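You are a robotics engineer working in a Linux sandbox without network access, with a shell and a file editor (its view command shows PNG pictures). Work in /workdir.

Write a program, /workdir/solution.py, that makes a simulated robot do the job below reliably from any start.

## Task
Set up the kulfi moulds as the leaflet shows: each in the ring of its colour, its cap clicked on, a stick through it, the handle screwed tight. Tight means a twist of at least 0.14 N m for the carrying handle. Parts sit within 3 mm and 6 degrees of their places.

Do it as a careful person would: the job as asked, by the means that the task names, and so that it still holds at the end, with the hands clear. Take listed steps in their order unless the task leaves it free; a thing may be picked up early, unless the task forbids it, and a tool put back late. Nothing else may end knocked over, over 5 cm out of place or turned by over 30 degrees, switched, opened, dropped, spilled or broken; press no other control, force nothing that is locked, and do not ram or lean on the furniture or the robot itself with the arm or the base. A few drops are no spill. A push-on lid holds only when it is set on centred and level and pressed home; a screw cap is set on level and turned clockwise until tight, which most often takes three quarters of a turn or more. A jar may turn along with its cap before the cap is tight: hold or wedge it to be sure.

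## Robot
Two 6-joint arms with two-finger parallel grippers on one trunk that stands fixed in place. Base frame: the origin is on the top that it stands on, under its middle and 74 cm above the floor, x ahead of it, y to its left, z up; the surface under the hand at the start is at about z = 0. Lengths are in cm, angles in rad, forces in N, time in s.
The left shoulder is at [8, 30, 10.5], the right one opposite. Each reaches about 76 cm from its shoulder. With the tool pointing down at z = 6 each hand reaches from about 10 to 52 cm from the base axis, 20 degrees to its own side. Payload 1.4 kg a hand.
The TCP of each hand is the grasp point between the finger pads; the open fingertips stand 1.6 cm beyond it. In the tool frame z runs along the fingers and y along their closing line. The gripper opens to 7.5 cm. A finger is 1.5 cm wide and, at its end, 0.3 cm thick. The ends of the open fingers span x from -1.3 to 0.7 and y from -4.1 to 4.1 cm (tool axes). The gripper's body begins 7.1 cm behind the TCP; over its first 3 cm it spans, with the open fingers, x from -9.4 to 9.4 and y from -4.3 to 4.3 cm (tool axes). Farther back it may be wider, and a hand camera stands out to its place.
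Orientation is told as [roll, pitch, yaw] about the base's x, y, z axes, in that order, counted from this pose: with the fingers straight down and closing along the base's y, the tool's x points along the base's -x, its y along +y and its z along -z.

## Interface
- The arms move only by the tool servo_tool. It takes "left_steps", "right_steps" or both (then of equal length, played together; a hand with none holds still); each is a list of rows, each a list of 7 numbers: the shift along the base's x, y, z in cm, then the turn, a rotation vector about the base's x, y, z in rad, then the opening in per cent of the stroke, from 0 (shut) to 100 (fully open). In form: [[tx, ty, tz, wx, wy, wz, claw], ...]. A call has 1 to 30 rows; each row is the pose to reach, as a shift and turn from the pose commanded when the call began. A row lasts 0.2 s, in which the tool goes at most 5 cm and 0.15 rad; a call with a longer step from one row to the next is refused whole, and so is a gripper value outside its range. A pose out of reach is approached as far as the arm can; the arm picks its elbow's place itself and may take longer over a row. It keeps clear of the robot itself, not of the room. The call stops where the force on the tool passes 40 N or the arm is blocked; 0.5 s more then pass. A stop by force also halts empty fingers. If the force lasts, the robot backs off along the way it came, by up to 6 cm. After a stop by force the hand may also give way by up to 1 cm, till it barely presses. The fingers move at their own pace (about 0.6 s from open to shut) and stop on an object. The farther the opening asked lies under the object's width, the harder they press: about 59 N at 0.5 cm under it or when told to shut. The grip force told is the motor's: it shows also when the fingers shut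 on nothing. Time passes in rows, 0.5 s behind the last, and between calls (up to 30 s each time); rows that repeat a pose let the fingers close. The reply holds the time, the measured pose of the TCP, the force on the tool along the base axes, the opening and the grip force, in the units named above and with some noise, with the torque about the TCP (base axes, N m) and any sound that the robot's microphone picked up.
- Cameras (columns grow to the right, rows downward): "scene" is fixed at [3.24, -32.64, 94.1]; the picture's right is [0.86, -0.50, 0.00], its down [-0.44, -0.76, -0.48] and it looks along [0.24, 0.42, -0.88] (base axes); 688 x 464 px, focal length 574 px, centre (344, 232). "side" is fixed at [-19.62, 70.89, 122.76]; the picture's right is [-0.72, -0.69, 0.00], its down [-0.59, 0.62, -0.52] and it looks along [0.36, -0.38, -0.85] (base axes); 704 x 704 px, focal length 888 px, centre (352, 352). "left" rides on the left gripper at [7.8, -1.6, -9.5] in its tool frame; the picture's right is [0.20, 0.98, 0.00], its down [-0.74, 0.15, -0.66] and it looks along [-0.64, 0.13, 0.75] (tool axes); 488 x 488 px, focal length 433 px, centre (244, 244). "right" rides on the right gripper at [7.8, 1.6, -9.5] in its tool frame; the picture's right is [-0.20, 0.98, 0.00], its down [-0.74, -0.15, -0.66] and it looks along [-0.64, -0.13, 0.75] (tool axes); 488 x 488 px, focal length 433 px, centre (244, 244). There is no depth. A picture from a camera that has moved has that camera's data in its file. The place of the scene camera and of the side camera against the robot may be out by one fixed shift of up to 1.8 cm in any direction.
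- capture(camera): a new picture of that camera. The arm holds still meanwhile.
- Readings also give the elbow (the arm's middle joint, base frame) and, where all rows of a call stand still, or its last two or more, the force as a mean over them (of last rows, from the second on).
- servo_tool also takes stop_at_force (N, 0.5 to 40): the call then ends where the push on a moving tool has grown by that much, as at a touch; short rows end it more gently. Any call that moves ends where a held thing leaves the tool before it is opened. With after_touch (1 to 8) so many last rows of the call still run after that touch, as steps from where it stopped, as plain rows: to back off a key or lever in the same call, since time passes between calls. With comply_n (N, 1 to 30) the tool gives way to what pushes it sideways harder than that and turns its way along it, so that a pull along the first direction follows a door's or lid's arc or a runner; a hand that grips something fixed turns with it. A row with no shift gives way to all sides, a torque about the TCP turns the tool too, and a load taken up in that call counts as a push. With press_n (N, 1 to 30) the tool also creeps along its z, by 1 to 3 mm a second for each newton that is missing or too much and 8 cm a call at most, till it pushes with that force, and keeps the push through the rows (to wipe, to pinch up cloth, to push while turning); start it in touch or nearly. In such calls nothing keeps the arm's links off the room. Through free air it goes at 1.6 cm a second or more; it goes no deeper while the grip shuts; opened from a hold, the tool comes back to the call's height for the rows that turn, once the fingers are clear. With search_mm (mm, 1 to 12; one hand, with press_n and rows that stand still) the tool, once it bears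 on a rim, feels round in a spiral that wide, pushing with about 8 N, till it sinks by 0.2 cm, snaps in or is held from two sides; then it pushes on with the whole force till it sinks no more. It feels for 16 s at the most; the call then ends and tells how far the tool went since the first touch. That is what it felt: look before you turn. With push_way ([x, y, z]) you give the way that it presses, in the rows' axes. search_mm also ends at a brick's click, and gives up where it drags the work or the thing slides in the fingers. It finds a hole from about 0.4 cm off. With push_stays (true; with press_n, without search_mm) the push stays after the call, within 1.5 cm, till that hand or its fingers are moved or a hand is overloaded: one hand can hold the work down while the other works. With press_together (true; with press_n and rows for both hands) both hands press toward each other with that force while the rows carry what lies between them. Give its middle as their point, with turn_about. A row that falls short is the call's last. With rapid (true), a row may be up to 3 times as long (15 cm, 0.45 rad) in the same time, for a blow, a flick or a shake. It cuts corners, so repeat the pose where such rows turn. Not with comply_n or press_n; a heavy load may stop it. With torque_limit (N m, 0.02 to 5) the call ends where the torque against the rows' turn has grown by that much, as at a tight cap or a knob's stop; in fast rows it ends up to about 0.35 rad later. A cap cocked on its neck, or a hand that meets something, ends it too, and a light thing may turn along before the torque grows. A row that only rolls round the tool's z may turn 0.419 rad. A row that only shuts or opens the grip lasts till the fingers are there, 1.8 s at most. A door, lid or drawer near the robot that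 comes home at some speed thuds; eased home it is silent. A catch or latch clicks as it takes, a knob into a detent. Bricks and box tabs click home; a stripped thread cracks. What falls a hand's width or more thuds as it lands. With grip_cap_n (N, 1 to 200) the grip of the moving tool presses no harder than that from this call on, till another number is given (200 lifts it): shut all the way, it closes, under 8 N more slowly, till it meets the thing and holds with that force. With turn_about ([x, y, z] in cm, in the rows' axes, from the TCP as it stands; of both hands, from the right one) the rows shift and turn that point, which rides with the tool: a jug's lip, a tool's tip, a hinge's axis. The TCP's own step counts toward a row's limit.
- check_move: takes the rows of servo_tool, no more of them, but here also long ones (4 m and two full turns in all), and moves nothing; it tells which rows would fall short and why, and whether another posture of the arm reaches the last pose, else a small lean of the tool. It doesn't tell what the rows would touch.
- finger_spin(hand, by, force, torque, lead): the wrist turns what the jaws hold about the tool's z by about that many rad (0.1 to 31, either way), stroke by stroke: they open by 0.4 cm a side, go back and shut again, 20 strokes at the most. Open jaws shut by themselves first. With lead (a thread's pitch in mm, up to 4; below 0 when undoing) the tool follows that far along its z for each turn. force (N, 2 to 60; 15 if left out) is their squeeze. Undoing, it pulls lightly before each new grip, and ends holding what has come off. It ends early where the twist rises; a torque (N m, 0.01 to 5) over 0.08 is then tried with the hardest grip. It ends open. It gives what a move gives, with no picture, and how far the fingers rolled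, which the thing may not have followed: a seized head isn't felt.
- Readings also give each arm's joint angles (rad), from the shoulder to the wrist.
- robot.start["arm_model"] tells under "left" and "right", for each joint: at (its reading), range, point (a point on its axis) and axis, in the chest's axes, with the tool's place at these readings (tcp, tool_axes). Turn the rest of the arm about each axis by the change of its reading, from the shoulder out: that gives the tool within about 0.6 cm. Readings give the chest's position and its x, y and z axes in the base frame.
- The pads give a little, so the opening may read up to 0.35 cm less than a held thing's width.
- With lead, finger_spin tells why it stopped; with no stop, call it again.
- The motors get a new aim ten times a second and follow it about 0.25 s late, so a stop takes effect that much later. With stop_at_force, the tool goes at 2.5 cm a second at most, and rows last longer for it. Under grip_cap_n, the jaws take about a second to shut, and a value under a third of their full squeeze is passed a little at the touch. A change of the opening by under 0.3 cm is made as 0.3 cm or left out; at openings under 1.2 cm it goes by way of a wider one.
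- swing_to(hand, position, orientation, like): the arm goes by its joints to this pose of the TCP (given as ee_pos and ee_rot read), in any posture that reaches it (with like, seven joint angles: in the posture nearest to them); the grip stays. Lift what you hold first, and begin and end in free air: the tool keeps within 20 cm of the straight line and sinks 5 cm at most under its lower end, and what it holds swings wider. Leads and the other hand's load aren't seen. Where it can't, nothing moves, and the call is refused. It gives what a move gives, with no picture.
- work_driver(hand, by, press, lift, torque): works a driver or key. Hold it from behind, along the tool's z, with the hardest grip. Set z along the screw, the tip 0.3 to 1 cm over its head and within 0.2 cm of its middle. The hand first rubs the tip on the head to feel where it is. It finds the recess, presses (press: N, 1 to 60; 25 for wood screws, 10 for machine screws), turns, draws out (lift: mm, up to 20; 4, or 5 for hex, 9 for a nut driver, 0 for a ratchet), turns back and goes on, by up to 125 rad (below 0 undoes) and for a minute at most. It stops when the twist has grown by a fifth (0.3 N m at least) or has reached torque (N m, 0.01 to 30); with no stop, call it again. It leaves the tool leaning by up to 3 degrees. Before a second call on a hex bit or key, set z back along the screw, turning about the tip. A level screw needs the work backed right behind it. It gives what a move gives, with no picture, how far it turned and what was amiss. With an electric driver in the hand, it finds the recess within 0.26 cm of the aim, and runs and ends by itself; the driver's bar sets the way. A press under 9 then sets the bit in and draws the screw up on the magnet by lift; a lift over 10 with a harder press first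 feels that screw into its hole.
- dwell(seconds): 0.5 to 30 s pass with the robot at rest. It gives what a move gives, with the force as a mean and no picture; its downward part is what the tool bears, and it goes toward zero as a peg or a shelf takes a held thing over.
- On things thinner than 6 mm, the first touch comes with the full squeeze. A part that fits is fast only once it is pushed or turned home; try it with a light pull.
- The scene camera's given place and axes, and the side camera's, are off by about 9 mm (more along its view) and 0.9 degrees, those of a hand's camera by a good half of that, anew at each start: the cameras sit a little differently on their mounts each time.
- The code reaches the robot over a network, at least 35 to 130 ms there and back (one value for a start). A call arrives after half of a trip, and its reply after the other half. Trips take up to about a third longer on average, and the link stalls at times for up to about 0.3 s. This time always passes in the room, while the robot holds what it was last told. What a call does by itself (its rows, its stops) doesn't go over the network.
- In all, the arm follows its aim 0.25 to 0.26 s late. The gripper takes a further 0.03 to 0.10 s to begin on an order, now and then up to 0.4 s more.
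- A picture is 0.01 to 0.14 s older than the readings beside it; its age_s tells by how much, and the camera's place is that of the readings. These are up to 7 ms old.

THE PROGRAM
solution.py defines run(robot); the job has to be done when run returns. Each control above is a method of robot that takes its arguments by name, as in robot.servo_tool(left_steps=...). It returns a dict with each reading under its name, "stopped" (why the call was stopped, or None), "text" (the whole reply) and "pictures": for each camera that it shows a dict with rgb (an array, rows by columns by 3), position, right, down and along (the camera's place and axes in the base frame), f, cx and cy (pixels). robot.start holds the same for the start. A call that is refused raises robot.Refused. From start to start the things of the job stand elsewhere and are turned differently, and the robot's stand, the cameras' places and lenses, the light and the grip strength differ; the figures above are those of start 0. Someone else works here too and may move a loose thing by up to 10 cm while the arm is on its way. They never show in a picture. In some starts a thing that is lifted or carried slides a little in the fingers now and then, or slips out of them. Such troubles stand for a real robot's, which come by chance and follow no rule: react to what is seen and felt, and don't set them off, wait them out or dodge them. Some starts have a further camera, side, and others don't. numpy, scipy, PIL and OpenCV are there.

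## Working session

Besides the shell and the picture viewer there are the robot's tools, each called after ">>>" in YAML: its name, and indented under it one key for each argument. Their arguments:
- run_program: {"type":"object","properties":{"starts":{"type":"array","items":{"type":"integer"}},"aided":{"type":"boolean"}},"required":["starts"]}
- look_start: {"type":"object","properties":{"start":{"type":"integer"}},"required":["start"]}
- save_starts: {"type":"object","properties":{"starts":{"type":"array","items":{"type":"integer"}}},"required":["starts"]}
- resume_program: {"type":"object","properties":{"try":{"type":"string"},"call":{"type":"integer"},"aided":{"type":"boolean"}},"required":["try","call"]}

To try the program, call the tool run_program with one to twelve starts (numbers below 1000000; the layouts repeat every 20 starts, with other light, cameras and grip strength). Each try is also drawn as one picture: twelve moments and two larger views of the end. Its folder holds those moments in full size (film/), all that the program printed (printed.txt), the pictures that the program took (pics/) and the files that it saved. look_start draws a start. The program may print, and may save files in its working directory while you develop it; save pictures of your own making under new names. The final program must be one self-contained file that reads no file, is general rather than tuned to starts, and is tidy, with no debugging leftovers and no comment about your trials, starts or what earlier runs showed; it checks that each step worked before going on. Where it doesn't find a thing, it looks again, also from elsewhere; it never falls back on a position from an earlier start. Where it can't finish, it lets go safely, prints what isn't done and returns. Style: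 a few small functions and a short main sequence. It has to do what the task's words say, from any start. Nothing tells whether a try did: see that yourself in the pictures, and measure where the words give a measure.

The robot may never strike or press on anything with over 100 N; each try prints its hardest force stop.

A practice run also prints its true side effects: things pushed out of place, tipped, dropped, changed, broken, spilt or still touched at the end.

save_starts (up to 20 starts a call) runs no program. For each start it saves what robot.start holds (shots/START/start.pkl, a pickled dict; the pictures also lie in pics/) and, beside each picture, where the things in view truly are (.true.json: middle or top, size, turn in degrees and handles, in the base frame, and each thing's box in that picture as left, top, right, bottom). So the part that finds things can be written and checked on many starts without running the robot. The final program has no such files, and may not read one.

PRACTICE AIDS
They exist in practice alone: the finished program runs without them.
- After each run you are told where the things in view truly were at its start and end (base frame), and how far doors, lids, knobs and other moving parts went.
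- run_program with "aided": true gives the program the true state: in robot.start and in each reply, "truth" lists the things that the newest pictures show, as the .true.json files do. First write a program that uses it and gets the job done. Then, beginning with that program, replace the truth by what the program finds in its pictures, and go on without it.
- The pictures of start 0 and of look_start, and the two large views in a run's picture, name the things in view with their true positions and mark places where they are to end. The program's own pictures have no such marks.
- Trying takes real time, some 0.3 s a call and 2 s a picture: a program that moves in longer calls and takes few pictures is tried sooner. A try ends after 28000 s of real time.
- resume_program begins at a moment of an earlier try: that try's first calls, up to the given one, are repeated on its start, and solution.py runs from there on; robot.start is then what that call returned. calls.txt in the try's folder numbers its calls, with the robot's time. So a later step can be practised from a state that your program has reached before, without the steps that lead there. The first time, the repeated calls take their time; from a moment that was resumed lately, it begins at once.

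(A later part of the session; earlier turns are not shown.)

```bash
cd /workdir && cat src/30_room.py src/45_eyes.py src/50_things.py
```

```text
# ---------------------------------------------------------------- keeping clear

# Balls (x, y, z, radius) that cover the robot. A finger's y counts outward from its pad.
FINGER_BALLS = np.array([
    [0.35, 0.15, 1.3, 0.35], [-0.45, 0.15, 1.2, 0.4], [0.2, 0.3, 0.1, 0.45], [-1.2, 0.3, 0.1, 0.5],
    [0.1, 0.45, -1.4, 0.6], [-2.4, 0.45, -1.3, 0.6], [-0.2, 1.0, -3.1, 1.0], [-1.9, 1.0, -3.1, 1.0], [-3.7, 1.0, -3.3, 1.0],
    [-0.8, 2.0, -5.7, 1.8], [-3.3, 2.0, -5.7, 1.8], [-5.8, 2.0, -6.2, 1.7], [-8.2, 2.0, -6.4, 1.6]])
BODY_BALLS = np.array([
    [-1.3, 2.3, -8.6, 2.2], [-1.3, -2.3, -8.6, 2.2], [-7.5, 2.3, -8.6, 2.2], [-7.5, -2.3, -8.6, 2.2], [-1, 0, -9, 1.9], [-4.4, 0, -9.3, 2.2],
    [-4.4, 0, -11.5, 3.3], [-4.4, 0, -15.5, 3.3], [1.5, 0.8, -12, 1.3], [5, 1.3, -11.3, 1.3], [8.4, 1.7, -10.3, 2.1]])
LINK_BALLS = [np.array([[0, 0, 0, 4.2], [0, 0, 5, 4.0], [0, 0, 10, 3.5], [0, 0, 15, 3.5], [0, 0, 20.5, 4.2]]),
              np.array([[0, 0, 0, 5.5], [6, 0, 5, 4.5], [12, 0, 6, 3.5], [18, 0, 6, 3.5]]),
              np.array([[0, 0, 0, 4.5]]), np.array([[0, 0, 3, 3.5], [0, 0, 6.5, 3.3]])]
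NO_BALLS = np.zeros((0, 4))


def carried(pose, balls):
    points = apply(pose, balls[:, :3])
    return np.concatenate([points, np.broadcast_to(balls[:, 3:], points.shape[:-1] + (1,))], -1).astype(np.float32)


def hand_balls(side, opening):
    finger = FINGER_BALLS + [0, opening / 2, 0, 0]
    return np.vstack([finger, finger * [1, -1, 1, 1], BODY_BALLS * [1, -1 if side == "left" else 1, 1, 1]])


def corner_gap(a, b):
    return np.where((a > 0) & (b > 0), np.sqrt(a * a + b * b), np.maximum(a, b))


class Solid:
    """A box about its pose, grown sideways by a radius: a cylinder if it has no width. It never counts as nearer than least."""

    def __init__(self, pose, half, radius=0.0, least=-99.0):
        self.pose, self.half, self.radius, self.least = pose, np.float32(half), radius, least
        self.back = inv(pose).astype(np.float32)

    def gap(self, points):
        x, y, z = abs(self.back[:3, :3] @ points.reshape(-1, 3).T + self.back[:3, 3:]) - self.half[:, None]
        return corner_gap(corner_gap(x, y) - self.radius, z).reshape(points.shape[:-1])

    @property
    def corners(self):
        box = np.unique(grid(*np.outer(self.half, [-1, 1])), axis=0)
        return apply(self.pose, (box[:, None] + pos(turn(2, np.arange(12) * 30 * DEG) @ shift([self.radius, 0, 0]))).reshape(-1, 3))


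def rod(a, b, radius):
    a, b = np.asarray(a, float), np.asarray(b, float)
    return Solid(standing((a + b) / 2, unit(b - a)), (0, 0, np.linalg.norm(b - a) / 2), radius)


POLE = [rod((0, 0, 0), (0, 0, 5), 6), rod((0, 0, 5), (0, 0, 12), 4.5), rod((0, 0, 8), (-12, 0, 45), 4.5)]


def arm_solids(arm, q):
    """An arm at joint angles q, from its base plate out to its fingers."""
    shoulder, elbow, _, wrist, tool = arm.links(q)
    return [Solid(arm.base @ shift([0, 0, -10.5]), (3.6, 10.3, 0.3)), rod(pos(arm.base) - 10.5 * UP, pos(arm.base) - UP, 4),
            rod(pos(shoulder @ shift(-4 * UP)), pos(elbow), 4.5), Solid(elbow @ shift([0, 0, 2]), (5.5, 5, 7.5)), Solid(elbow @ shift([15, 0, 6]), (14, 4, 4.5)),
            Solid(wrist @ shift([-2, 0, 3]), (7, 4, 7)), Solid(tool @ shift([-4.3, 0, -12]), (5.5, 5, 5.5)),
            rod(*apply(tool, np.array([[0, 0, -11.5], [10, 0, -10]])), 3.5), Solid(tool @ shift([-4.3, 0, -2.5]), (5.5, 6.5, 4.2))]


class Room:
    """Solids that one arm has to keep clear of."""

    def __init__(self, arm, solids):
        self.arm, self.solids, self.foot = arm, solids, arm_solids(arm, arm.q)[1]

    def gaps(self, q, opening, load=NO_BALLS):
        """At joint angles q, how far the arm with its load (balls in the tool frame) is from itself and from each solid."""
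        frames = self.arm.links(q)
        hand = carried(frames[-1], np.vstack([hand_balls(self.arm.side, opening), load]))
        arm = np.concatenate([carried(frame, balls) for frame, balls in zip(frames, LINK_BALLS)], -2)
        apart = np.linalg.norm(hand[..., None, :3] - arm[..., None, :8, :3], axis=-1) - hand[..., None, 3] - arm[..., None, :8, 3]
        own = np.minimum(apart.min(-1) - 0.5, self.foot.gap(hand[..., :3]) - hand[..., 3]).min(-1)
        balls = np.concatenate([hand, arm[..., 3:, :]], -2)
        points, radii = np.ascontiguousarray(balls[..., :3]), balls[..., 3]
        gaps = [np.maximum((solid.gap(points) - radii).min(-1), solid.least) for solid in self.solids]
        return np.stack([own] + gaps, -1)

    def route(self, goal, load, stops, margin=2.5):
        """The shortest clear way through joint space: straight, or by one or two of the stops."""
        def length(a, b):
            return np.linalg.norm((a - b) * [1.6, 1.2, 1.2, 1, 0.8, 0.7], axis=-1)

        def clear(a, b):
            q = a[..., None, :] + np.linspace(0, 1, 24)[1:-1, None] * (b - a)[..., None, :]
            away = np.linalg.norm(pos(arm.forward(q))[..., None, :] - pos(ends), axis=-1)
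            needed = np.minimum(margin, (end_gaps + 0.2 * away[..., None]).min(-2))
            return (self.gaps(q, opening, load) > needed).all((-1, -2))

        arm, start, opening = self.arm, self.arm.q, max(self.arm.width, self.arm.opening)
        ends, end_gaps = arm.forward(np.array([start, goal])), self.gaps(np.array([start, goal]), opening, load)
        end_gaps = np.minimum(0.75 * end_gaps, end_gaps) - 0.15
        if clear(start, goal):
            return [goal]
        raised = [shift([*(back * unit(pos(arm.base) - pos(end))[:2]), up]) @ end @ turn(1, -tilt * DEG)
                  for end in ends for up in (3, 7, 12, 17) for tilt in (-20, 0, 15, 30) for back in (0, 7)]
        stops = np.vstack([arm.inverse(np.array(raised)), stops[np.argsort(length(stops, start) + length(stops, goal))[:60]]])
        stops = stops[joint_room(stops) > 0.04]
        stops = stops[self.gaps(stops, opening, load).min(-1) > margin * 0.6]
        first, last = stops[clear(start, stops)], stops[clear(stops, goal)]
        total = length(start, first)[:, None] + length(first[:, None], last) + length(last, goal) + 0.3 * (first[:, None] != last).any(-1)
        i, j = np.unravel_index(np.argsort(total, axis=None)[:400], total.shape)
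        for n in range(0, len(i), 20):
            a, b = first[i[n:n + 20]], last[j[n:n + 20]]
            for k in np.flatnonzero(clear(a, b)):
                return [a[k], goal] if (a[k] == b[k]).all() else [a[k], b[k], goal]
        raise Failed("no clear way for the arm")


# ---------------------------------------------------------------- hand cameras

# One finger, in the tool frame; y counts outward from its pad.
FINGER_CORNERS = np.array([[-5.19, 0.23, -3.74], [-0.69, -0.025, 1.36], [0.5, 0.035, 1.625], [0.65, 0.27, 1.55], [0.65, 0.76, -1.21], [0.67, 2.41, -5.2]])
FINGER_SECTIONS = np.array([[[x, y, z] for x, z in ends for y in (0, thick)] for ends, thick in [
    ([(0.66, 1.62), (-0.7, 1.62)], 0.27), ([(0.66, -1.2), (-2.95, -1.2)], 0.77), ([(0.7, -6), (-7, -6)], 2.9)]])
HOME = np.array([0, 0.44, 1.33, 1.38, 0, 0])    # the posture at which the readings of the tool's place are right


def hand_solids(width):
    fingers = [(FINGER_SECTIONS[i:i + 2].reshape(-1, 3) + [0, width / 2, 0]) * [1, side, 1] for i in (0, 1) for side in (1, -1)]
    return fingers + [grid([-5, 0.9], [-4.5, 4.5], [-7])]


def fit_fingers(view, width):
    """Fits the dark outline of the open fingers to a view whose pose is in the tool frame."""
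    corners = [((FINGER_CORNERS + [0, width / 2, 0]) * [1, side, 1])[::side] for side in (1, -1)]
    points, tangents = np.concatenate([segment(a, b) for line in corners for a, b in zip(line, line[1:])], 1)
    across = unit(view.pixels(points + 0.01 * tangents) - view.pixels(points))[:, ::-1] * [4, -4]
    light = cv2.GaussianBlur(np.log(view.rgb.max(2) + np.float32(12)), (0, 0), 1.5)
    shifts = grid(np.arange(-1.8, 1.9, 0.15), np.arange(-1.8, 1.9, 0.15), np.arange(-1.8, 1.9, 0.3))
    uv = view.pixels(points + shifts[:, None])
    contrast = np.tanh(2 * (sample(light, uv + across) - sample(light, uv - across))) * ((uv > 5) & (uv < len(light) - 6)).all(-1)
    guess = shift(pos(view.pose) + shifts[abs(contrast.mean(1)).argmax()])
    return Fit(Edged([np.stack([points - pos(view.pose), tangents])]), guess, [view], [0.5] * 3 + [0.5 * DEG] * 3, (6, 4, 3, 2, 2, 2))


class HandCamera:
    def __init__(self, arm):
        picture = arm.robot.start["pictures"][arm.side]
        self.arm = arm
        self.told = inv(forward(arm.nominal, arm.q)) @ camera_pose(picture)
        self.fingers = fit_fingers(View(picture, self.told), arm.width)
        self.mount = shift(pos(self.told)) @ inv(self.fingers.pose) @ self.told
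        fingers = View(picture, self.mount).without(hand_solids(arm.width), 0)
        self.grey = np.median(chroma(fingers.rgb[fingers.free == 0]), 0)

    def view(self, picture, width):
        q = inverse(self.arm.nominal, camera_pose(picture) @ inv(self.told))
        view = View(picture, self.mount, self.grey).without(hand_solids(width))
        view.q, view.pose = q, self.arm.forward(q) @ self.mount
        return view

    def calibrate(self, sightings, stand, slack):
        """Finds the arm's base and joint offsets and the camera's mount from (view, fit) pairs of the stand.

        Returns the stand's pose, which may lie by slack (cm) from the one given, and each sighting's misfit.
        """
        arm, q = self.arm, np.array([view.q for view, _ in sightings] + [HOME])
        cameras, seen = np.array([view.pose for view, _ in sightings]), np.array([fit.pose for _, fit in sightings])
        weights = inv(np.linalg.cholesky([2 * fit.spread + np.diag([0.05] * 3 + [0.002] * 3)**2 for _, fit in sightings]))
        mount_spread = np.linalg.cholesky(3 * self.fingers.spread)
        scales = np.r_[np.array([0.5, 0.7, 1.2, 2.5, 1.5, 2.3]) * DEG, 1, 1, 1, 0.3 * DEG, 0.4 * DEG, slack, slack, slack / 7]

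        def misfit(x):
            offset, base, place = np.split(x[6:] * scales, [6, 11])
            arm.offset, arm.base = offset, nudged(arm.nominal, np.r_[base, 0] - [0, 0, 0, 0, 0.8 * DEG, 0])
            self.mount = shift(pos(self.told)) @ inv(nudged(self.fingers.pose, mount_spread @ x[:6])) @ self.told
            tools, pose = arm.forward(q), nudged(stand, [*place[:2], 0, 0, 0, place[2]])
            errors = weights @ difference(seen, cameras @ inv(tools[:-1] @ self.mount) @ pose)[..., None]
            return np.r_[errors.ravel(), (pos(tools[-1]) - pos(forward(arm.nominal, HOME))) / 0.3, x], pose

        x = np.zeros(6 + len(scales))
        for round_ in range(9):
            errors, _ = misfit(x)
            sizes = np.linalg.norm(errors[:6 * len(seen)].reshape(-1, 6), axis=1)
            trust = np.r_[np.repeat(1 / np.hypot(1, sizes / max(5, 1.5 * np.median(sizes)))**(1 + (round_ > 3)), 6), np.ones(3 + len(x))]
            slopes = np.array([misfit(x + step)[0] - errors for step in 1e-4 * np.eye(len(x))]).T / 1e-4
            x -= np.linalg.lstsq(trust[:, None] * slopes, trust * errors, rcond=None)[0]
        return misfit(x)[1], sizes


def table_grey(view):
    """The chroma of a neutral grey in a fixed camera, judged by the green table."""
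    uv = view.pixels(grid(np.arange(5, 50), np.arange(-30, 60), [0]))
    shades = chroma(sample(view.rgb, uv)[sample(view.free, uv) > 0.9])
    return np.median(shades[shades[:, 0] < np.percentile(shades[:, 0], 30)], 0) + [0.15, 0]


# ---------------------------------------------------------------- shapes

MOULD = Turned([(1.19, 0, 2.19, 7.67), (2.19, 7.67, 2.19, 8.8)], [(1.19, 0), (2.19, 8.8), (2.045, 8.8)])
CAP = Turned([(2.52, 0, 2.52, 1.01), (0.84, 1, 0.84, 1.89)], [(2.52, 0), (2.52, 1.01), (0.84, 1.03), (0.84, 1.89), (0.55, 1.89)])
STICK = Turned([(0.3, 0, 0.3, 13.5)], [(0.3, 0), (0.3, 13.5)])
STICK_IN_HOLDER = Turned([(0.3, 3.5, 0.3, 13.5)], [(0.38, 3.5), (0.3, 13.5)])
HANDLE = Turned([(0.98, 0, 0.98, 1.27), (0.98, 1.27, 0.41, 1.84), (0.41, 1.84, 0.41, 9.8), (0.5, 9.8, 1.57, 10.1), (1.57, 10.1, 1.57, 11.8), (1.57, 11.8, 1.12, 12.1)],
                [(0.98, 0), (0.98, 1.27), (1.57, 10.1), (1.57, 11.8, -1, 0), (1.12, 12.1)])
RING = Turned([], [(2.74, 5, -1, 0.12), (2.74, 4.9, 0.12, 1), (1.96, 5, 0.4, 1), (1.82, 4.6, -1, 0.1)])
RING_EDGE = Turned([], [(2.74, 5)])
PLATE = Turned([], [(10, 4.85, -1, 0.2)])
RING_PLACES = pos(turn(2, np.arange(6) * 60 * DEG) @ shift([7, 0, 0]))
HOLDER_PLACES = grid([-2, 2], [-5, 0, 5], [0.9])
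HELD_STICKS = Group([Turned([(0.3, 4, 0.3, 13.5)], [(0.3, 13.5)])] * 6, HOLDER_PLACES)
BOARD = Slab((14.5, 11), 0.9)
LEAFLET, LEAFLET_LEAN = Slab((9.5, 21), 0.2), 28 * DEG


def headings(step, most=180):
    return turn(2, np.arange(-most, most + (most < 180), step) * DEG)


def leaning(tilt, height, step=360):
    """Poses of a thing that leans by tilt toward each heading, with its foot at that height."""
    return list(shift(height * UP) @ headings(step) @ turn(1, tilt * DEG))


# ---------------------------------------------------------------- finding things

class Overhead:
    """What some views show of a part of the table, as maps at chosen heights."""

    CELL = 0.5

    def __init__(self, views, low, high):
        axes = [np.arange(a, b, self.CELL) for a, b in zip(low[:2], high[:2])]
        self.views, self.places = views, grid(*axes, [0]).reshape(len(axes[0]), -1, 3)
        self.layers, self.maps = {}, {}

    def map(self, shade, z):
        """The weighted votes for a shade, and the weights."""
        if z not in self.layers:
            points = self.places + z * UP
            self.layers[z] = [(view, uv, sample(view.free, uv) * (view.f / 13 / np.linalg.norm(points - pos(view.pose), axis=-1)).clip(0, 1.3)**2)
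                              for view in self.views for uv in [view.pixels(points).astype(np.float32)]]
        if (shade, z) not in self.maps:
            self.maps[shade, z] = sum(np.dstack([sample(view.tint(shade), uv) * weight, weight]) for view, uv, weight in self.layers[z]).astype(np.float32)
        return self.maps[shade, z]

    def share(self, shade, cuts):
        """For each place, the share of the shade under masks, given as (height, mask), that are centred on it."""
        votes = sum(cv2.filter2D(self.map(shade, z), -1, mask.astype(np.float32), borderType=cv2.BORDER_CONSTANT) for z, mask in cuts)
        return votes[..., 0] / (votes[..., 1] + 0.08 * sum(mask.sum() for _, mask in cuts) + 1e-6)

    def window(self, radius):
        steps = np.arange(-round(radius / self.CELL), round(radius / self.CELL) + 1) * self.CELL
        return grid(steps, steps, [0]).reshape(len(steps), -1, 3)

    def likely(self, shape, shade, rests, count=1, allowed=1):
        """The poses at which the shade best fills the shape and not its surroundings."""
        rests = np.array([shift(-apply(rest, shape.core).mean(0) * [1, 1, 0]) @ rest for rest in rests])
        scores, window = [], self.window(shape.size + 1.6)
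        for rest in rests:
            heights = np.round(2 * apply(rest, shape.core)[:, 2]) / 2
            cuts = [(z, apply(inv(rest), window + z * UP)) for z in (heights if np.ptp(heights) > 2 else heights[len(heights) // 2:][:1])]
            inner = self.share(shade, [(z, shape.inside(points, 0.1)) for z, points in cuts])
            scores.append(inner - 0.8 * self.share(shade, [(z, shape.inside(points, 1.6) & ~shape.inside(points, 0.5)) for z, points in cuts]))
        scores, poses, alike = np.array(scores) * allowed, [], rests[:, :3, 2] @ rests[:, :3, 2].T > 0.85
        while len(poses) < count and scores.max() > 0.15:
            k, i, j = np.unravel_index(scores.argmax(), scores.shape)
            poses.append(shift(self.places[i, j]) @ rests[k])
            near = np.linalg.norm(self.places - self.places[i, j], axis=-1) < max(3, shape.size - 5)
            scores[:, near] *= 0.75 * ~alike[k, :, None]
        return poses

    def stand(self, tops):
        """The stand's likeliest pose and its score, from the (height, inner radius, outer radius) at which each ring's colour shows."""
        radii, turns, scores = np.linalg.norm(self.window(5), axis=-1), headings(3), 0
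        for shade, place, (z, inner, outer) in zip(COLOURS, RING_PLACES, tops):
            if shade != "white":
                match = self.share(shade, [(z, (radii >= inner) & (radii < outer))]) - self.share(shade, [(z, abs(radii - outer - 1.3) < 0.6)])
                steps = np.round(apply(turns, place[None])[:, 0, :2] / self.CELL).astype(int) + 14
                scores += np.array([np.pad(match.clip(0), 14)[i:, j:][:match.shape[0], :match.shape[1]] for i, j in steps])
        k, i, j = np.unravel_index(scores.argmax(), scores.shape)
        return shift(self.places[i, j]) @ turns[k], scores.max()


def filling(view, shape, shade, pose):
    """How much of the shape is in sight, and how much of that has the shade."""
    uv = view.pixels(apply(pose, shape.flesh))
    free = sample(view.free, uv)
    return free.mean(), (sample(view.tint(shade), uv) * free).sum() / (free.sum() + 0.5)


def refine(shape, shade, guess, views, slack, slip=1.5):
    """Fits a thing of one shade in the views that show it best. Its merit says how well it fits."""
    scales = [view.f / np.linalg.norm(pos(guess) - pos(view.pose)) for view in views]
    worth = [np.prod(filling(view, shape, shade, guess)) * scale for view, scale in zip(views, scales)]
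    best = [k for k in np.argsort(worth)[::-1][:4] if worth[k] >= 0.3 * max(worth)]
    views, slip = [views[k] for k in best], slip if len(best) > 1 else 0.01
    reaches = np.round(max(scales[best[0]] / 13, 1) * np.array([12, 8, 5, 4]))
    rough = Fit(shape.silhouette, guess, [view.tinted(shade) for view in views], np.multiply(slack, [1, 1, 0.15, 0.2, 0.2, 1]), reaches, slip)
    fit = Fit(shape, guess, views, slack, (5, 4, 3, 2, 2), slip, rough.x)
    fit.merit = fit.support * np.mean([filling(view, shape, shade, fit.pose)[1] for view in views]) * fit.seen / (fit.seen + 20)
    return fit


def look_closely(shape, shade, guess, views, slack):
    """Fits a thing that lies within a centimetre of a guess in near views."""
    steps = grid(*[0.35 * np.arange(-int(room / 0.35), int(room / 0.35) + 1) for room in slack[:3]])
    starts = [np.r_[step, np.zeros(3 + 2 * len(views))] for step in steps[np.linalg.norm(steps / slack[:3], axis=1) < 1.01]]
    fits = [Fit(shape, guess, views, slack, (8, 6, 4, 3, 2, 2), start=start) for start in starts]
    fits += [refine(shape, shade, guess, views, slack)] if len(views) == 1 else []
    for fit in fits:
        fit.filled = np.mean([filling(view, shape, shade, fit.pose)[1] for view in views])
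    return max(fits, key=lambda fit: fit.support * (1 + fit.filled) * fit.seen / (fit.seen + 20) * np.exp(-0.02 * np.sum((fit.x[:6] / slack)**2)))
```

```bash
cd /workdir && cat src/60_scene.py src/70_plan.py
```

```text
# ---------------------------------------------------------------- the parts and the scene

def grip_poses(heights, tilts, depth=0.0, skews=(0,)):
    """Tool poses in a part's frame: the point of its axis at each height lies by depth beyond the TCP."""
    return np.array([shift(height * UP) @ hand_pose(0, tilt * DEG) @ shift([0.2, 0, -depth]) @ turn(2, skew * DEG)
                     for height, tilt, skew in grid(heights, tilts, skews)])


def either_way(*tilts):
    return np.r_[tilts, np.negative(tilts)]


def axis_balls(*balls):
    return np.array([[0, 0, height, radius] for height, radius in balls], float)


class Part:
    """A loose part. Its pose has its foot for origin and its axis for z.

    shape, top: all of it, and what shows once it is home. rests: how it may lie about. balls: the room it takes in the hand.
    Heights of its foot: entry, where it meets its seat; seat, where the hand lets go; rest, where it ends.
    It is lined up by gap over its entry, to within play; a thin part takes both hands' cameras for that.
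    """

    lift, opening, thin = 5.5, FULL_OPENING, False

    def __init__(self, shade, ring=None):
        self.shade, self.ring = shade, ring
        self.pose, self.done = None, False

    def __str__(self):
        return type(self).__name__.lower() if self.ring is None else f"{COLOURS[self.ring]} {type(self).__name__.lower()}"

    @property
    def lying(self):
        return self.pose[2, 2] < 0.6

    @property
    def middle(self):
        return pos(self.pose @ shift(self.shape.length / 2 * UP))

    def grips(self, goal):
        """The grips that serve to take it to a goal on the table, or home if there is none."""
        if self.lying and goal is not None and goal[2, 2] < 0.6:
            return self.turning_grips
        return self.lying_grips if self.lying else self.standing_grips

    @property
    def shown(self):
        return self.top if self.done else self.shape

    def approach(self, tools):
        """From where the open hand comes in to these poses."""
        return 5 * unit(UP - tools[..., :3, 1] * tools[..., 2:3, 1])


class Mould(Part):
    shape, top = MOULD, Turned([(1.8, 4.7, 2.19, 7.67), (2.19, 7.67, 2.19, 8.8)], [(2.19, 8.8), (2.045, 8.8)])
    rests = leaning(0, 0.45) + leaning(83, 1.6, 18) + leaning(28, 0.8, 45)
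    balls = axis_balls((1, 1.4), (3, 1.6), (5, 1.9), (7.3, 2.4))
    standing_grips = grip_poses([7.5], [5, 15, 25, 35, 45, -15, -30])
    lying_grips = grip_poses([7.2], either_way(48, 55, 62, 70, 83, 96, 110, 124), 0.2)
    turning_grips = grip_poses([7.2], either_way(70, 83, 96, 110), 0.2)
    widths, force, best_tilt = (3.7, 4.7), 15, 22
    entry, seat, rest, gap, play = 5.0, 0.7, 0.7, 0.8, 0.3


class Cap(Part):
    shape = top = CAP
    rests = leaning(0, 0.45)
    balls = np.c_[circle(1.6, 0.6, 6)[0], np.full(6, 1.0)]
    standing_grips = lying_grips = turning_grips = grip_poses([0.62], [0, 10, 20, 30, 40, -12], 1.15)
    widths, force, best_tilt = (4.6, 5.3), 30, 12
    entry, seat, rest, gap, play = 9.5, 8.7, 8.7, 1.6, 0.15


class Stick(Part):
    shape, top = STICK, Turned([(0.3, 9.7, 0.3, 13.5)], [(0.3, 13.5)])
    rests = leaning(90, 0.7, 6)
    balls = axis_balls(*[(height, 0.4) for height in np.arange(0.3, 13.5, 1.6)])
    standing_grips = np.concatenate([grip_poses([height], [tilt], 0.6) for height, tilt in [(6.9, 22), (6.4, 30), (5.7, 38), (5.3, 46), (5.2, 54)]])
    lying_grips = grip_poses([4.5], either_way(48, 55, 62, 76, 90), 1.3)
    turning_grips = grip_poses([6.7], either_way(76, 90), 1.3)
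    widths, force, best_tilt, opening, lift, thin = (0.25, 0.9), 40, 25, 3.0, 4.5, True
    entry, seat, rest, gap, play = 10.6, 7.6, 1.1, 0.7, 0.12

    @property
    def shown(self):
        return super().shown if self.done or self.lying else STICK_IN_HOLDER

    def approach(self, tools):
        return super().approach(tools) if self.lying else -4.5 * tools[..., :3, 2]


class Handle(Part):
    shape = top = HANDLE
    rests = leaning(87, 1.4, 8)
    balls = axis_balls((0.8, 1.2), (3, 0.5), (5, 0.5), (7, 0.5), (9, 0.6), (11, 1.8))
    standing_grips = lying_grips = grip_poses([10.95], [52, 58, 64, 70], 0.7)
    turning_grips = np.concatenate([grip_poses([height], either_way(76, 90, 104), depth, (-18, 0, 18)) for height, depth in [(5, 1.1), (7.5, 1.1), (10.95, 1)]])
    widths, force, best_tilt, opening, thin = (0.45, 3.4), 50, 58, 5.5, True
    entry, seat, rest, gap, play = 6.6, 5.9, 5.35, 0.7, 0.1


TABLE = Solid(shift([30, 0, -10.5]), (200, 200, 10))     # floors count half a centimetre low, so that fingertips may reach them


class Scene:
    """Where everything is, as far as it is known."""

    def __init__(self):
        self.moulds, self.caps = ([kind(shade, ring) for ring, shade in enumerate(COLOURS)] for kind in (Mould, Cap))
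        self.sticks, self.handle = [Stick("wood") for _ in COLOURS], Handle("white")
        self.parts = self.moulds + self.caps + self.sticks + [self.handle]
        self.stand, self.boards, self.fixtures, self.clutter, self.spots = None, [], [], [], None

    def floor(self, points):
        return 0.9 * np.any([board.gap(points * [1, 1, 0]) < 0 for board in self.boards] + [points[..., 0] > np.inf], 0)

    def things(self, *but):
        """The solids that stand on the table."""
        stand = [] if self.stand is None else [Solid(self.stand @ shift(2.5 * UP), (0, 0, 2.5), 10), Solid(self.stand @ shift(5.8 * UP), (0, 0, 0.8), 1)]
        return self.fixtures + stand + [solid for part in self.parts if part.pose is not None and part not in but for solid in part.shape.solids(part.pose)]

    def solids(self, *but):
        return [TABLE] + POLE + self.boards + self.clutter + self.things(*but)

    def stacks(self):
        """The solids that the rings will come to hold."""
        return [solid for ring in range(len(COLOURS)) for kind in (Mould, Cap, Stick) for solid in kind.top.solids(self.home(ring, kind.rest))]

    def stack(self, part):
        """The part, and the parts under it in its ring."""
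        column = [] if part.ring is None or not (part.done or part.thin) else [self.moulds[part.ring], self.caps[part.ring]]
        return [part] + column[:self.parts.index(part) // len(COLOURS)]

    def move_stand(self, pose):
        for part in self.parts:
            if part.done:
                part.pose = level(pose) @ inv(self.stand) @ part.pose
        self.stand = level(pose)

    def note_home(self, part):
        part.done, part.pose = True, self.home(part.ring, part.rest)

    def home(self, ring, height):
        return shift(pos(self.stand @ shift(height * UP + (0 if ring is None else RING_PLACES[ring]))))

    @property
    def tops(self):
        """The height and radii at which each ring's colour shows from above."""
        return [(10, 0.8, 2.5) if cap.done else (9, 0, 2.3) if mould.done else (5, 1.8, 2.8) for mould, cap in zip(self.moulds, self.caps)]

    def fit_stand(self, view, guess, slack=(1.5, 1.5, 2.5, 0.07, 0.07, 0.1)):
        """The stand, with the parts that it has got, in one view, from a guess that is right to about half a centimetre."""
        seated = [part for part in self.moulds + self.caps + self.sticks if part.done]
        places = [*RING_PLACES, (0, 0, 0)] + [RING_PLACES[part.ring] + part.rest * UP for part in seated]
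        scale = view.f / np.linalg.norm(pos(guess) - pos(view.pose))
        rough = Fit(Group([RING_EDGE] * 6 + [PLATE] + [part.top.silhouette for part in seated], places), guess,
                    [view.tinted("pink", "blue", "orange", "yellow", "green")], slack, np.round(scale * np.array([0.7, 0.6, 0.45]) + 1))
        shape = Group([RING] * 6 + [PLATE] + [part.top for part in seated], places)
        return max((Fit(shape, guess, [view], slack, (5, 4, 3, 3, 2, 2, 2), start=start) for start in (rough.x, None)), key=lambda fit: fit.support)

    def unhidden(self, views, point, *but):
        """The views without the things that stand in front of a point."""
        solids = [solid for solid in self.things(*but) if solid.corners[:, 2].max() > point[2] - 1.5]
        for view in views:
            eye = pos(view.pose)
            sight = np.linspace(eye, point, 30)
            yield view.without([solid.corners for solid in solids
                                if np.linalg.norm((pos(solid.pose) - eye)[:2]) < np.linalg.norm((point - eye)[:2]) + 1 and solid.gap(sight).min() < 7])

    def resting(self, shape, guess):
        """The poses near a guess in which a shape rests on the table or the boards."""
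        if guess[2, 2] > 0.99:
            foot = pos(guess) * [1, 1, 0]
            rim = circle(shape.cones[0, 0] + 0.3, 0, 12)[0]
            floors = self.floor(foot + rim)
            slope = unit(floors @ rim)
            poses = [shift(foot + z * UP) for z in np.unique(floors)]
            return poses + [standing(foot + z * UP, unit(UP - rise * slope)) for z, rise in ((0.6, 0.22), (0.9, 0.36)) if np.ptp(floors) and shape is CAP]
        if guess[2, 2] > 0.6:
            return [guess]
        ends = apply(guess, np.outer([0.05, 0.93], shape.length * UP))
        ends[:, 2] = self.floor(ends) + [shape.cones[0, 0], shape.cones[:, 2].max()]
        return [standing(ends[0] - 0.05 * shape.length * unit(ends[1] - ends[0]), unit(ends[1] - ends[0]))]

    def search(self, part, overhead, count=3):
        """The fit of a part that is best in the overhead's views, or None."""
        points = overhead.places + 1.5 * UP
        allowed = np.min([solid.gap(points) for solid in POLE + self.things(part)], 0) > 0.5
        fits = []
        for guess in overhead.likely(part.shape, part.shade, part.rests, count, allowed):
            views = sorted(overhead.views, key=lambda view: -np.prod(filling(view, part.shape, part.shade, guess)) * view.f / np.linalg.norm(pos(view.pose) - pos(guess)))
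            views = list(self.unhidden(views[:6], apply(guess, part.shape.core)[1], part))
            for pose in self.resting(part.shape, guess):
                loose = 0.003 if pose[2, 2] > 0.999 else 0.04
                fits.append(refine(part.shape, part.shade, pose, views, (1.5, 1.5, 0.02, loose, loose, 0.2)))
        for fit in fits:
            fit.merit *= 0.6 if any(solid.gap(apply(fit.pose, part.shape.core)[1]) < -1 for solid in self.clutter) else 1
        return max(fits, key=lambda fit: fit.merit, default=None)

    def map_fixtures(self, overhead):
        """Finds the boards, the leaflet, the sticks in their holder, and whatever else takes up room."""
        def fitted(shape, shade, guess):
            return Fit(shape, guess, [view.tinted(shade) for view in overhead.views], (1, 1, 0.005, 1e-4, 1e-4, 0.05), (10, 7, 5, 4)).pose

        self.boards = [Solid(fitted(BOARD, "wood", guess), (*BOARD.half, 0.4)) for guess in overhead.likely(BOARD, "wood", headings(4, 12), 2)]
        beyond = overhead.places[..., 0] > pos(self.stand)[0] + 12
        self.fixtures = []
        for guess in overhead.likely(LEAFLET, "white", headings(4, 16), 1, beyond):
            edge = fitted(LEAFLET, "table", guess) @ shift([-LEAFLET.half[0], 0, 0])
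            self.fixtures.append(Solid(edge @ turn(1, LEAFLET_LEAN) @ shift([1, 0, 15]), (1, LEAFLET.half[1], 16)))
            self.fixtures.append(Solid(edge @ shift([11, 0, 1]), (10, LEAFLET.half[1], 1)))
        for guess in overhead.likely(HELD_STICKS, "upright", headings(3, 15), 1, self.floor(overhead.places) > 0):
            holder = Fit(HELD_STICKS, guess, overhead.views, (0.5, 0.5, 0.005, 1e-4, 1e-4, 0.05), (4, 3, 3, 2), 1.5).pose
            self.fixtures.append(Solid(holder @ shift(2.2 * UP), (4, 7.5, 2.2)))
            for stick, place in zip(self.sticks, HOLDER_PLACES):
                stick.pose = shift(pos(holder @ shift(place)))
        self.map_clutter(overhead)

    def map_clutter(self, overhead):
        table, wood = overhead.map("table", 0.5), overhead.map("wood", 0.5)
        seen, known = table[..., 1] > 0.1, np.min([solid.gap(overhead.places + 0.3 * UP) for solid in self.solids()[1:]], 0) < 1.5
        covered = cv2.morphologyEx((seen & ~known & (table[..., 0] < 0.3 * table[..., 1])).astype(np.uint8), cv2.MORPH_OPEN, np.ones((14, 14)))
        count, labels = cv2.connectedComponents(covered)
        self.clutter = []
        for label in range(1, count):
            middle, size, angle = cv2.minAreaRect(overhead.places[labels == label][:, :2].astype(np.float32))
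            pose, half = shift([*middle, 0]) @ turn(2, angle * DEG), np.divide(size, 2)
            self.clutter += [Solid(pose, (*half, 2.5)), Solid(pose, (*half + 1, 11), least=0.4)]
        bare = seen & (table[..., 0] + wood[..., 0] > 0.6 * table[..., 1])
        self.spots = overhead.places[::4, ::4][cv2.blur(bare.astype(np.float32), (14, 14))[::4, ::4] > 0.95]

    def free_spots(self, part):
        """Poses for a part to stand in, on level ground, and how much room each has."""
        floors = self.floor(self.spots[:, None] + circle(3.5, 0, 12)[0])
        spots = (self.spots + floors[:, :1] * UP)[np.ptp(floors, axis=1) == 0]
        return shift(spots), np.min([solid.gap(spots + 1.5 * UP) for solid in POLE + self.clutter + self.things(part)], 0)


# ---------------------------------------------------------------- planning grips

SPINS = headings(10)
HOVER = 2.5     # how high over its seat a part waits to be lined up


def squared(pose):
    """The pose of a round thing, spun so that its y axis is level if it leans."""
    x, y, z = pose[:3, 2]
    return pose if z > 0.995 else shift(pos(pose)) @ turn(2, np.arctan2(y, x)) @ turn(1, np.arccos(z))


def clamped(held):
    """A part's pose in the tool frame once the pads have centred and squared it."""
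    point = pos(inv(held)) * UP
    return shift(pos(held @ shift(point)) * [1, 0, 1]) @ turn(1, np.arctan2(held[..., 0, 2], held[..., 2, 2])) @ shift(-point)


def rate(room, tools, offsets, opening):
    """What it costs to work at each tool pose and at its offsets: tight room, joints near their limits, jaws off level."""
    q = room.arm.inverse(shift(offsets) @ tools)
    slant, spare = abs(tools[..., 2, 1]), joint_room(q).min(0)
    able, costs = (spare > 0.05) & (slant < 0.42), np.full(spare.shape, np.inf)
    if able.any():
        gaps, (_, lean, _, _, yaw, roll) = room.gaps(q[:, able], opening).min(0), q[0, able].T
        costs[able] = (np.where(gaps.min(-1) > 0.15, 0.4 * ((2 - gaps).clip(0)**2).sum(-1), np.inf) + 5 * slant[able]
                       + 30 * (0.25 - spare[able]).clip(0)**2 + 0.6 * yaw**2 + 0.4 * roll**2 + 1.5 * (lean - 0.5).clip(0)**2)
    return costs


def rate_takes(room, part, grips):
    """Tool poses, by grip and spin, to take a part, and their costs."""
    tools = squared(part.pose) @ SPINS @ grips[:, None]
    way = part.approach(tools)
    costs = rate(room, tools, np.array([0 * way, way / 2, way, 0 * way + part.lift * UP]), part.opening)
    tilts = np.arccos(-grips[:, 2, 2]) / DEG
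    return tools, costs + (0.04 * abs(tilts - part.best_tilt) + 6 * abs(grips[:, 2, 1]))[:, None]


def rate_puts(room, part, grips, goal, depth):
    """Tool poses, by grip and spin, to put a part at goal from by depth higher up, and their costs."""
    tools = squared(goal) @ SPINS @ grips[:, None]
    return tools, rate(room, tools, np.outer([0, 0.5, 1], (depth + HOVER) * UP)[:, None, None], part.widths[1] + 1.3)


class Move:
    """The cheapest way for one of some hands to take a part to a goal: its home, or a place on the table."""

    def __init__(self, job, hands, part, goal=None):
        self.part, self.goal, self.cost, grips = part, goal, np.inf, part.grips(goal)
        for hand in hands:
            room = job.room(hand)
            room.solids += job.scene.stacks() if part.shape is HANDLE and goal is None else []
            tools, takes = rate_takes(room, part, grips)
            takes += 2 * np.tanh(3 * np.linalg.norm(rotvec(tools @ inv(hand.pose)), axis=-1)) * (len(hands) == 1)
            able = np.flatnonzero(takes.min(1) < np.inf)
            if len(able):
                costs = takes[able].min(1) + rate_puts(job.room(hand, part), part, inv(clamped(inv(grips[able]))), *self.ending(job.scene))[1].min(1)
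                if costs.min() < self.cost:
                    grip = able[costs.argmin()]
                    self.cost, self.hand, self.tool = costs.min(), hand, tools[grip, takes[grip].argmin()]

    def ending(self, scene):
        """Where the part is let go, and how deep it goes in to get there."""
        part = self.part
        return (scene.home(part.ring, part.seat), part.entry - part.seat) if self.goal is None else (self.goal, 1.0)


def staging_places(job, part, count=10):
    """Free places on the table that suit both the hand nearest to a part and the one nearest to its home."""
    spots, room = job.scene.free_spots(part)
    costs = 0.5 * (9 - room).clip(0) + np.where(room < 4.5, np.inf, 0)
    for end in (part.middle, pos(job.scene.home(part.ring, 0))):
        base = min((pos(hand.base) for hand in job.hands), key=lambda p: np.linalg.norm(p - end))
        costs += (np.linalg.norm(pos(spots) - base, axis=1) - 33)**2 / 60 + np.linalg.norm(pos(spots) - end, axis=1) / 25
    while count and costs.min() < np.inf:
        spot, count = spots[costs.argmin()], count - 1
        costs[np.linalg.norm(pos(spots) - pos(spot), axis=1) < 5] = np.inf
        yield spot


def placed(part, pose):
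    part = copy.copy(part)
    part.pose = pose
    return part


def next_move(job, parts):
    """The easiest move that takes one of the parts home, or else to where it can be taken home from."""
    def homeward(part):
        return Move(job, job.hands, part)

    best = min(map(homeward, parts), key=lambda move: move.cost)
    if best.cost < 9:
        return best
    options = [(best.cost - 6, best)]
    for part in parts:
        spots = list(staging_places(job, part))
        moves = [Move(job, job.hands, part, spot) for spot in spots if not part.thin]
        options += [(move.cost / 2 + homeward(placed(part, move.goal)).cost, move) for move in moves if move.cost < np.inf]
        if part.lying and min(cost for cost, _ in options) > 15:
            for spot, lying in ((spot, lying) for spot in spots[:3] for lying in leaning(90, 0, 45)):
                move = Move(job, job.hands, part, job.scene.resting(part.shape, spot @ lying @ shift(-part.shape.length / 2 * UP))[0])
                if move.cost < np.inf:
                    turned = placed(part, move.goal)
                    options.append((5 + move.cost / 2 + min(homeward(turned).cost, np.inf if part.thin else Move(job, job.hands, turned, spot).cost), move))
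    cost, move = min(options, key=lambda option: option[0])
    if cost == np.inf:
        raise Failed(f"no way to take the {parts[0]} home")
    return move
```

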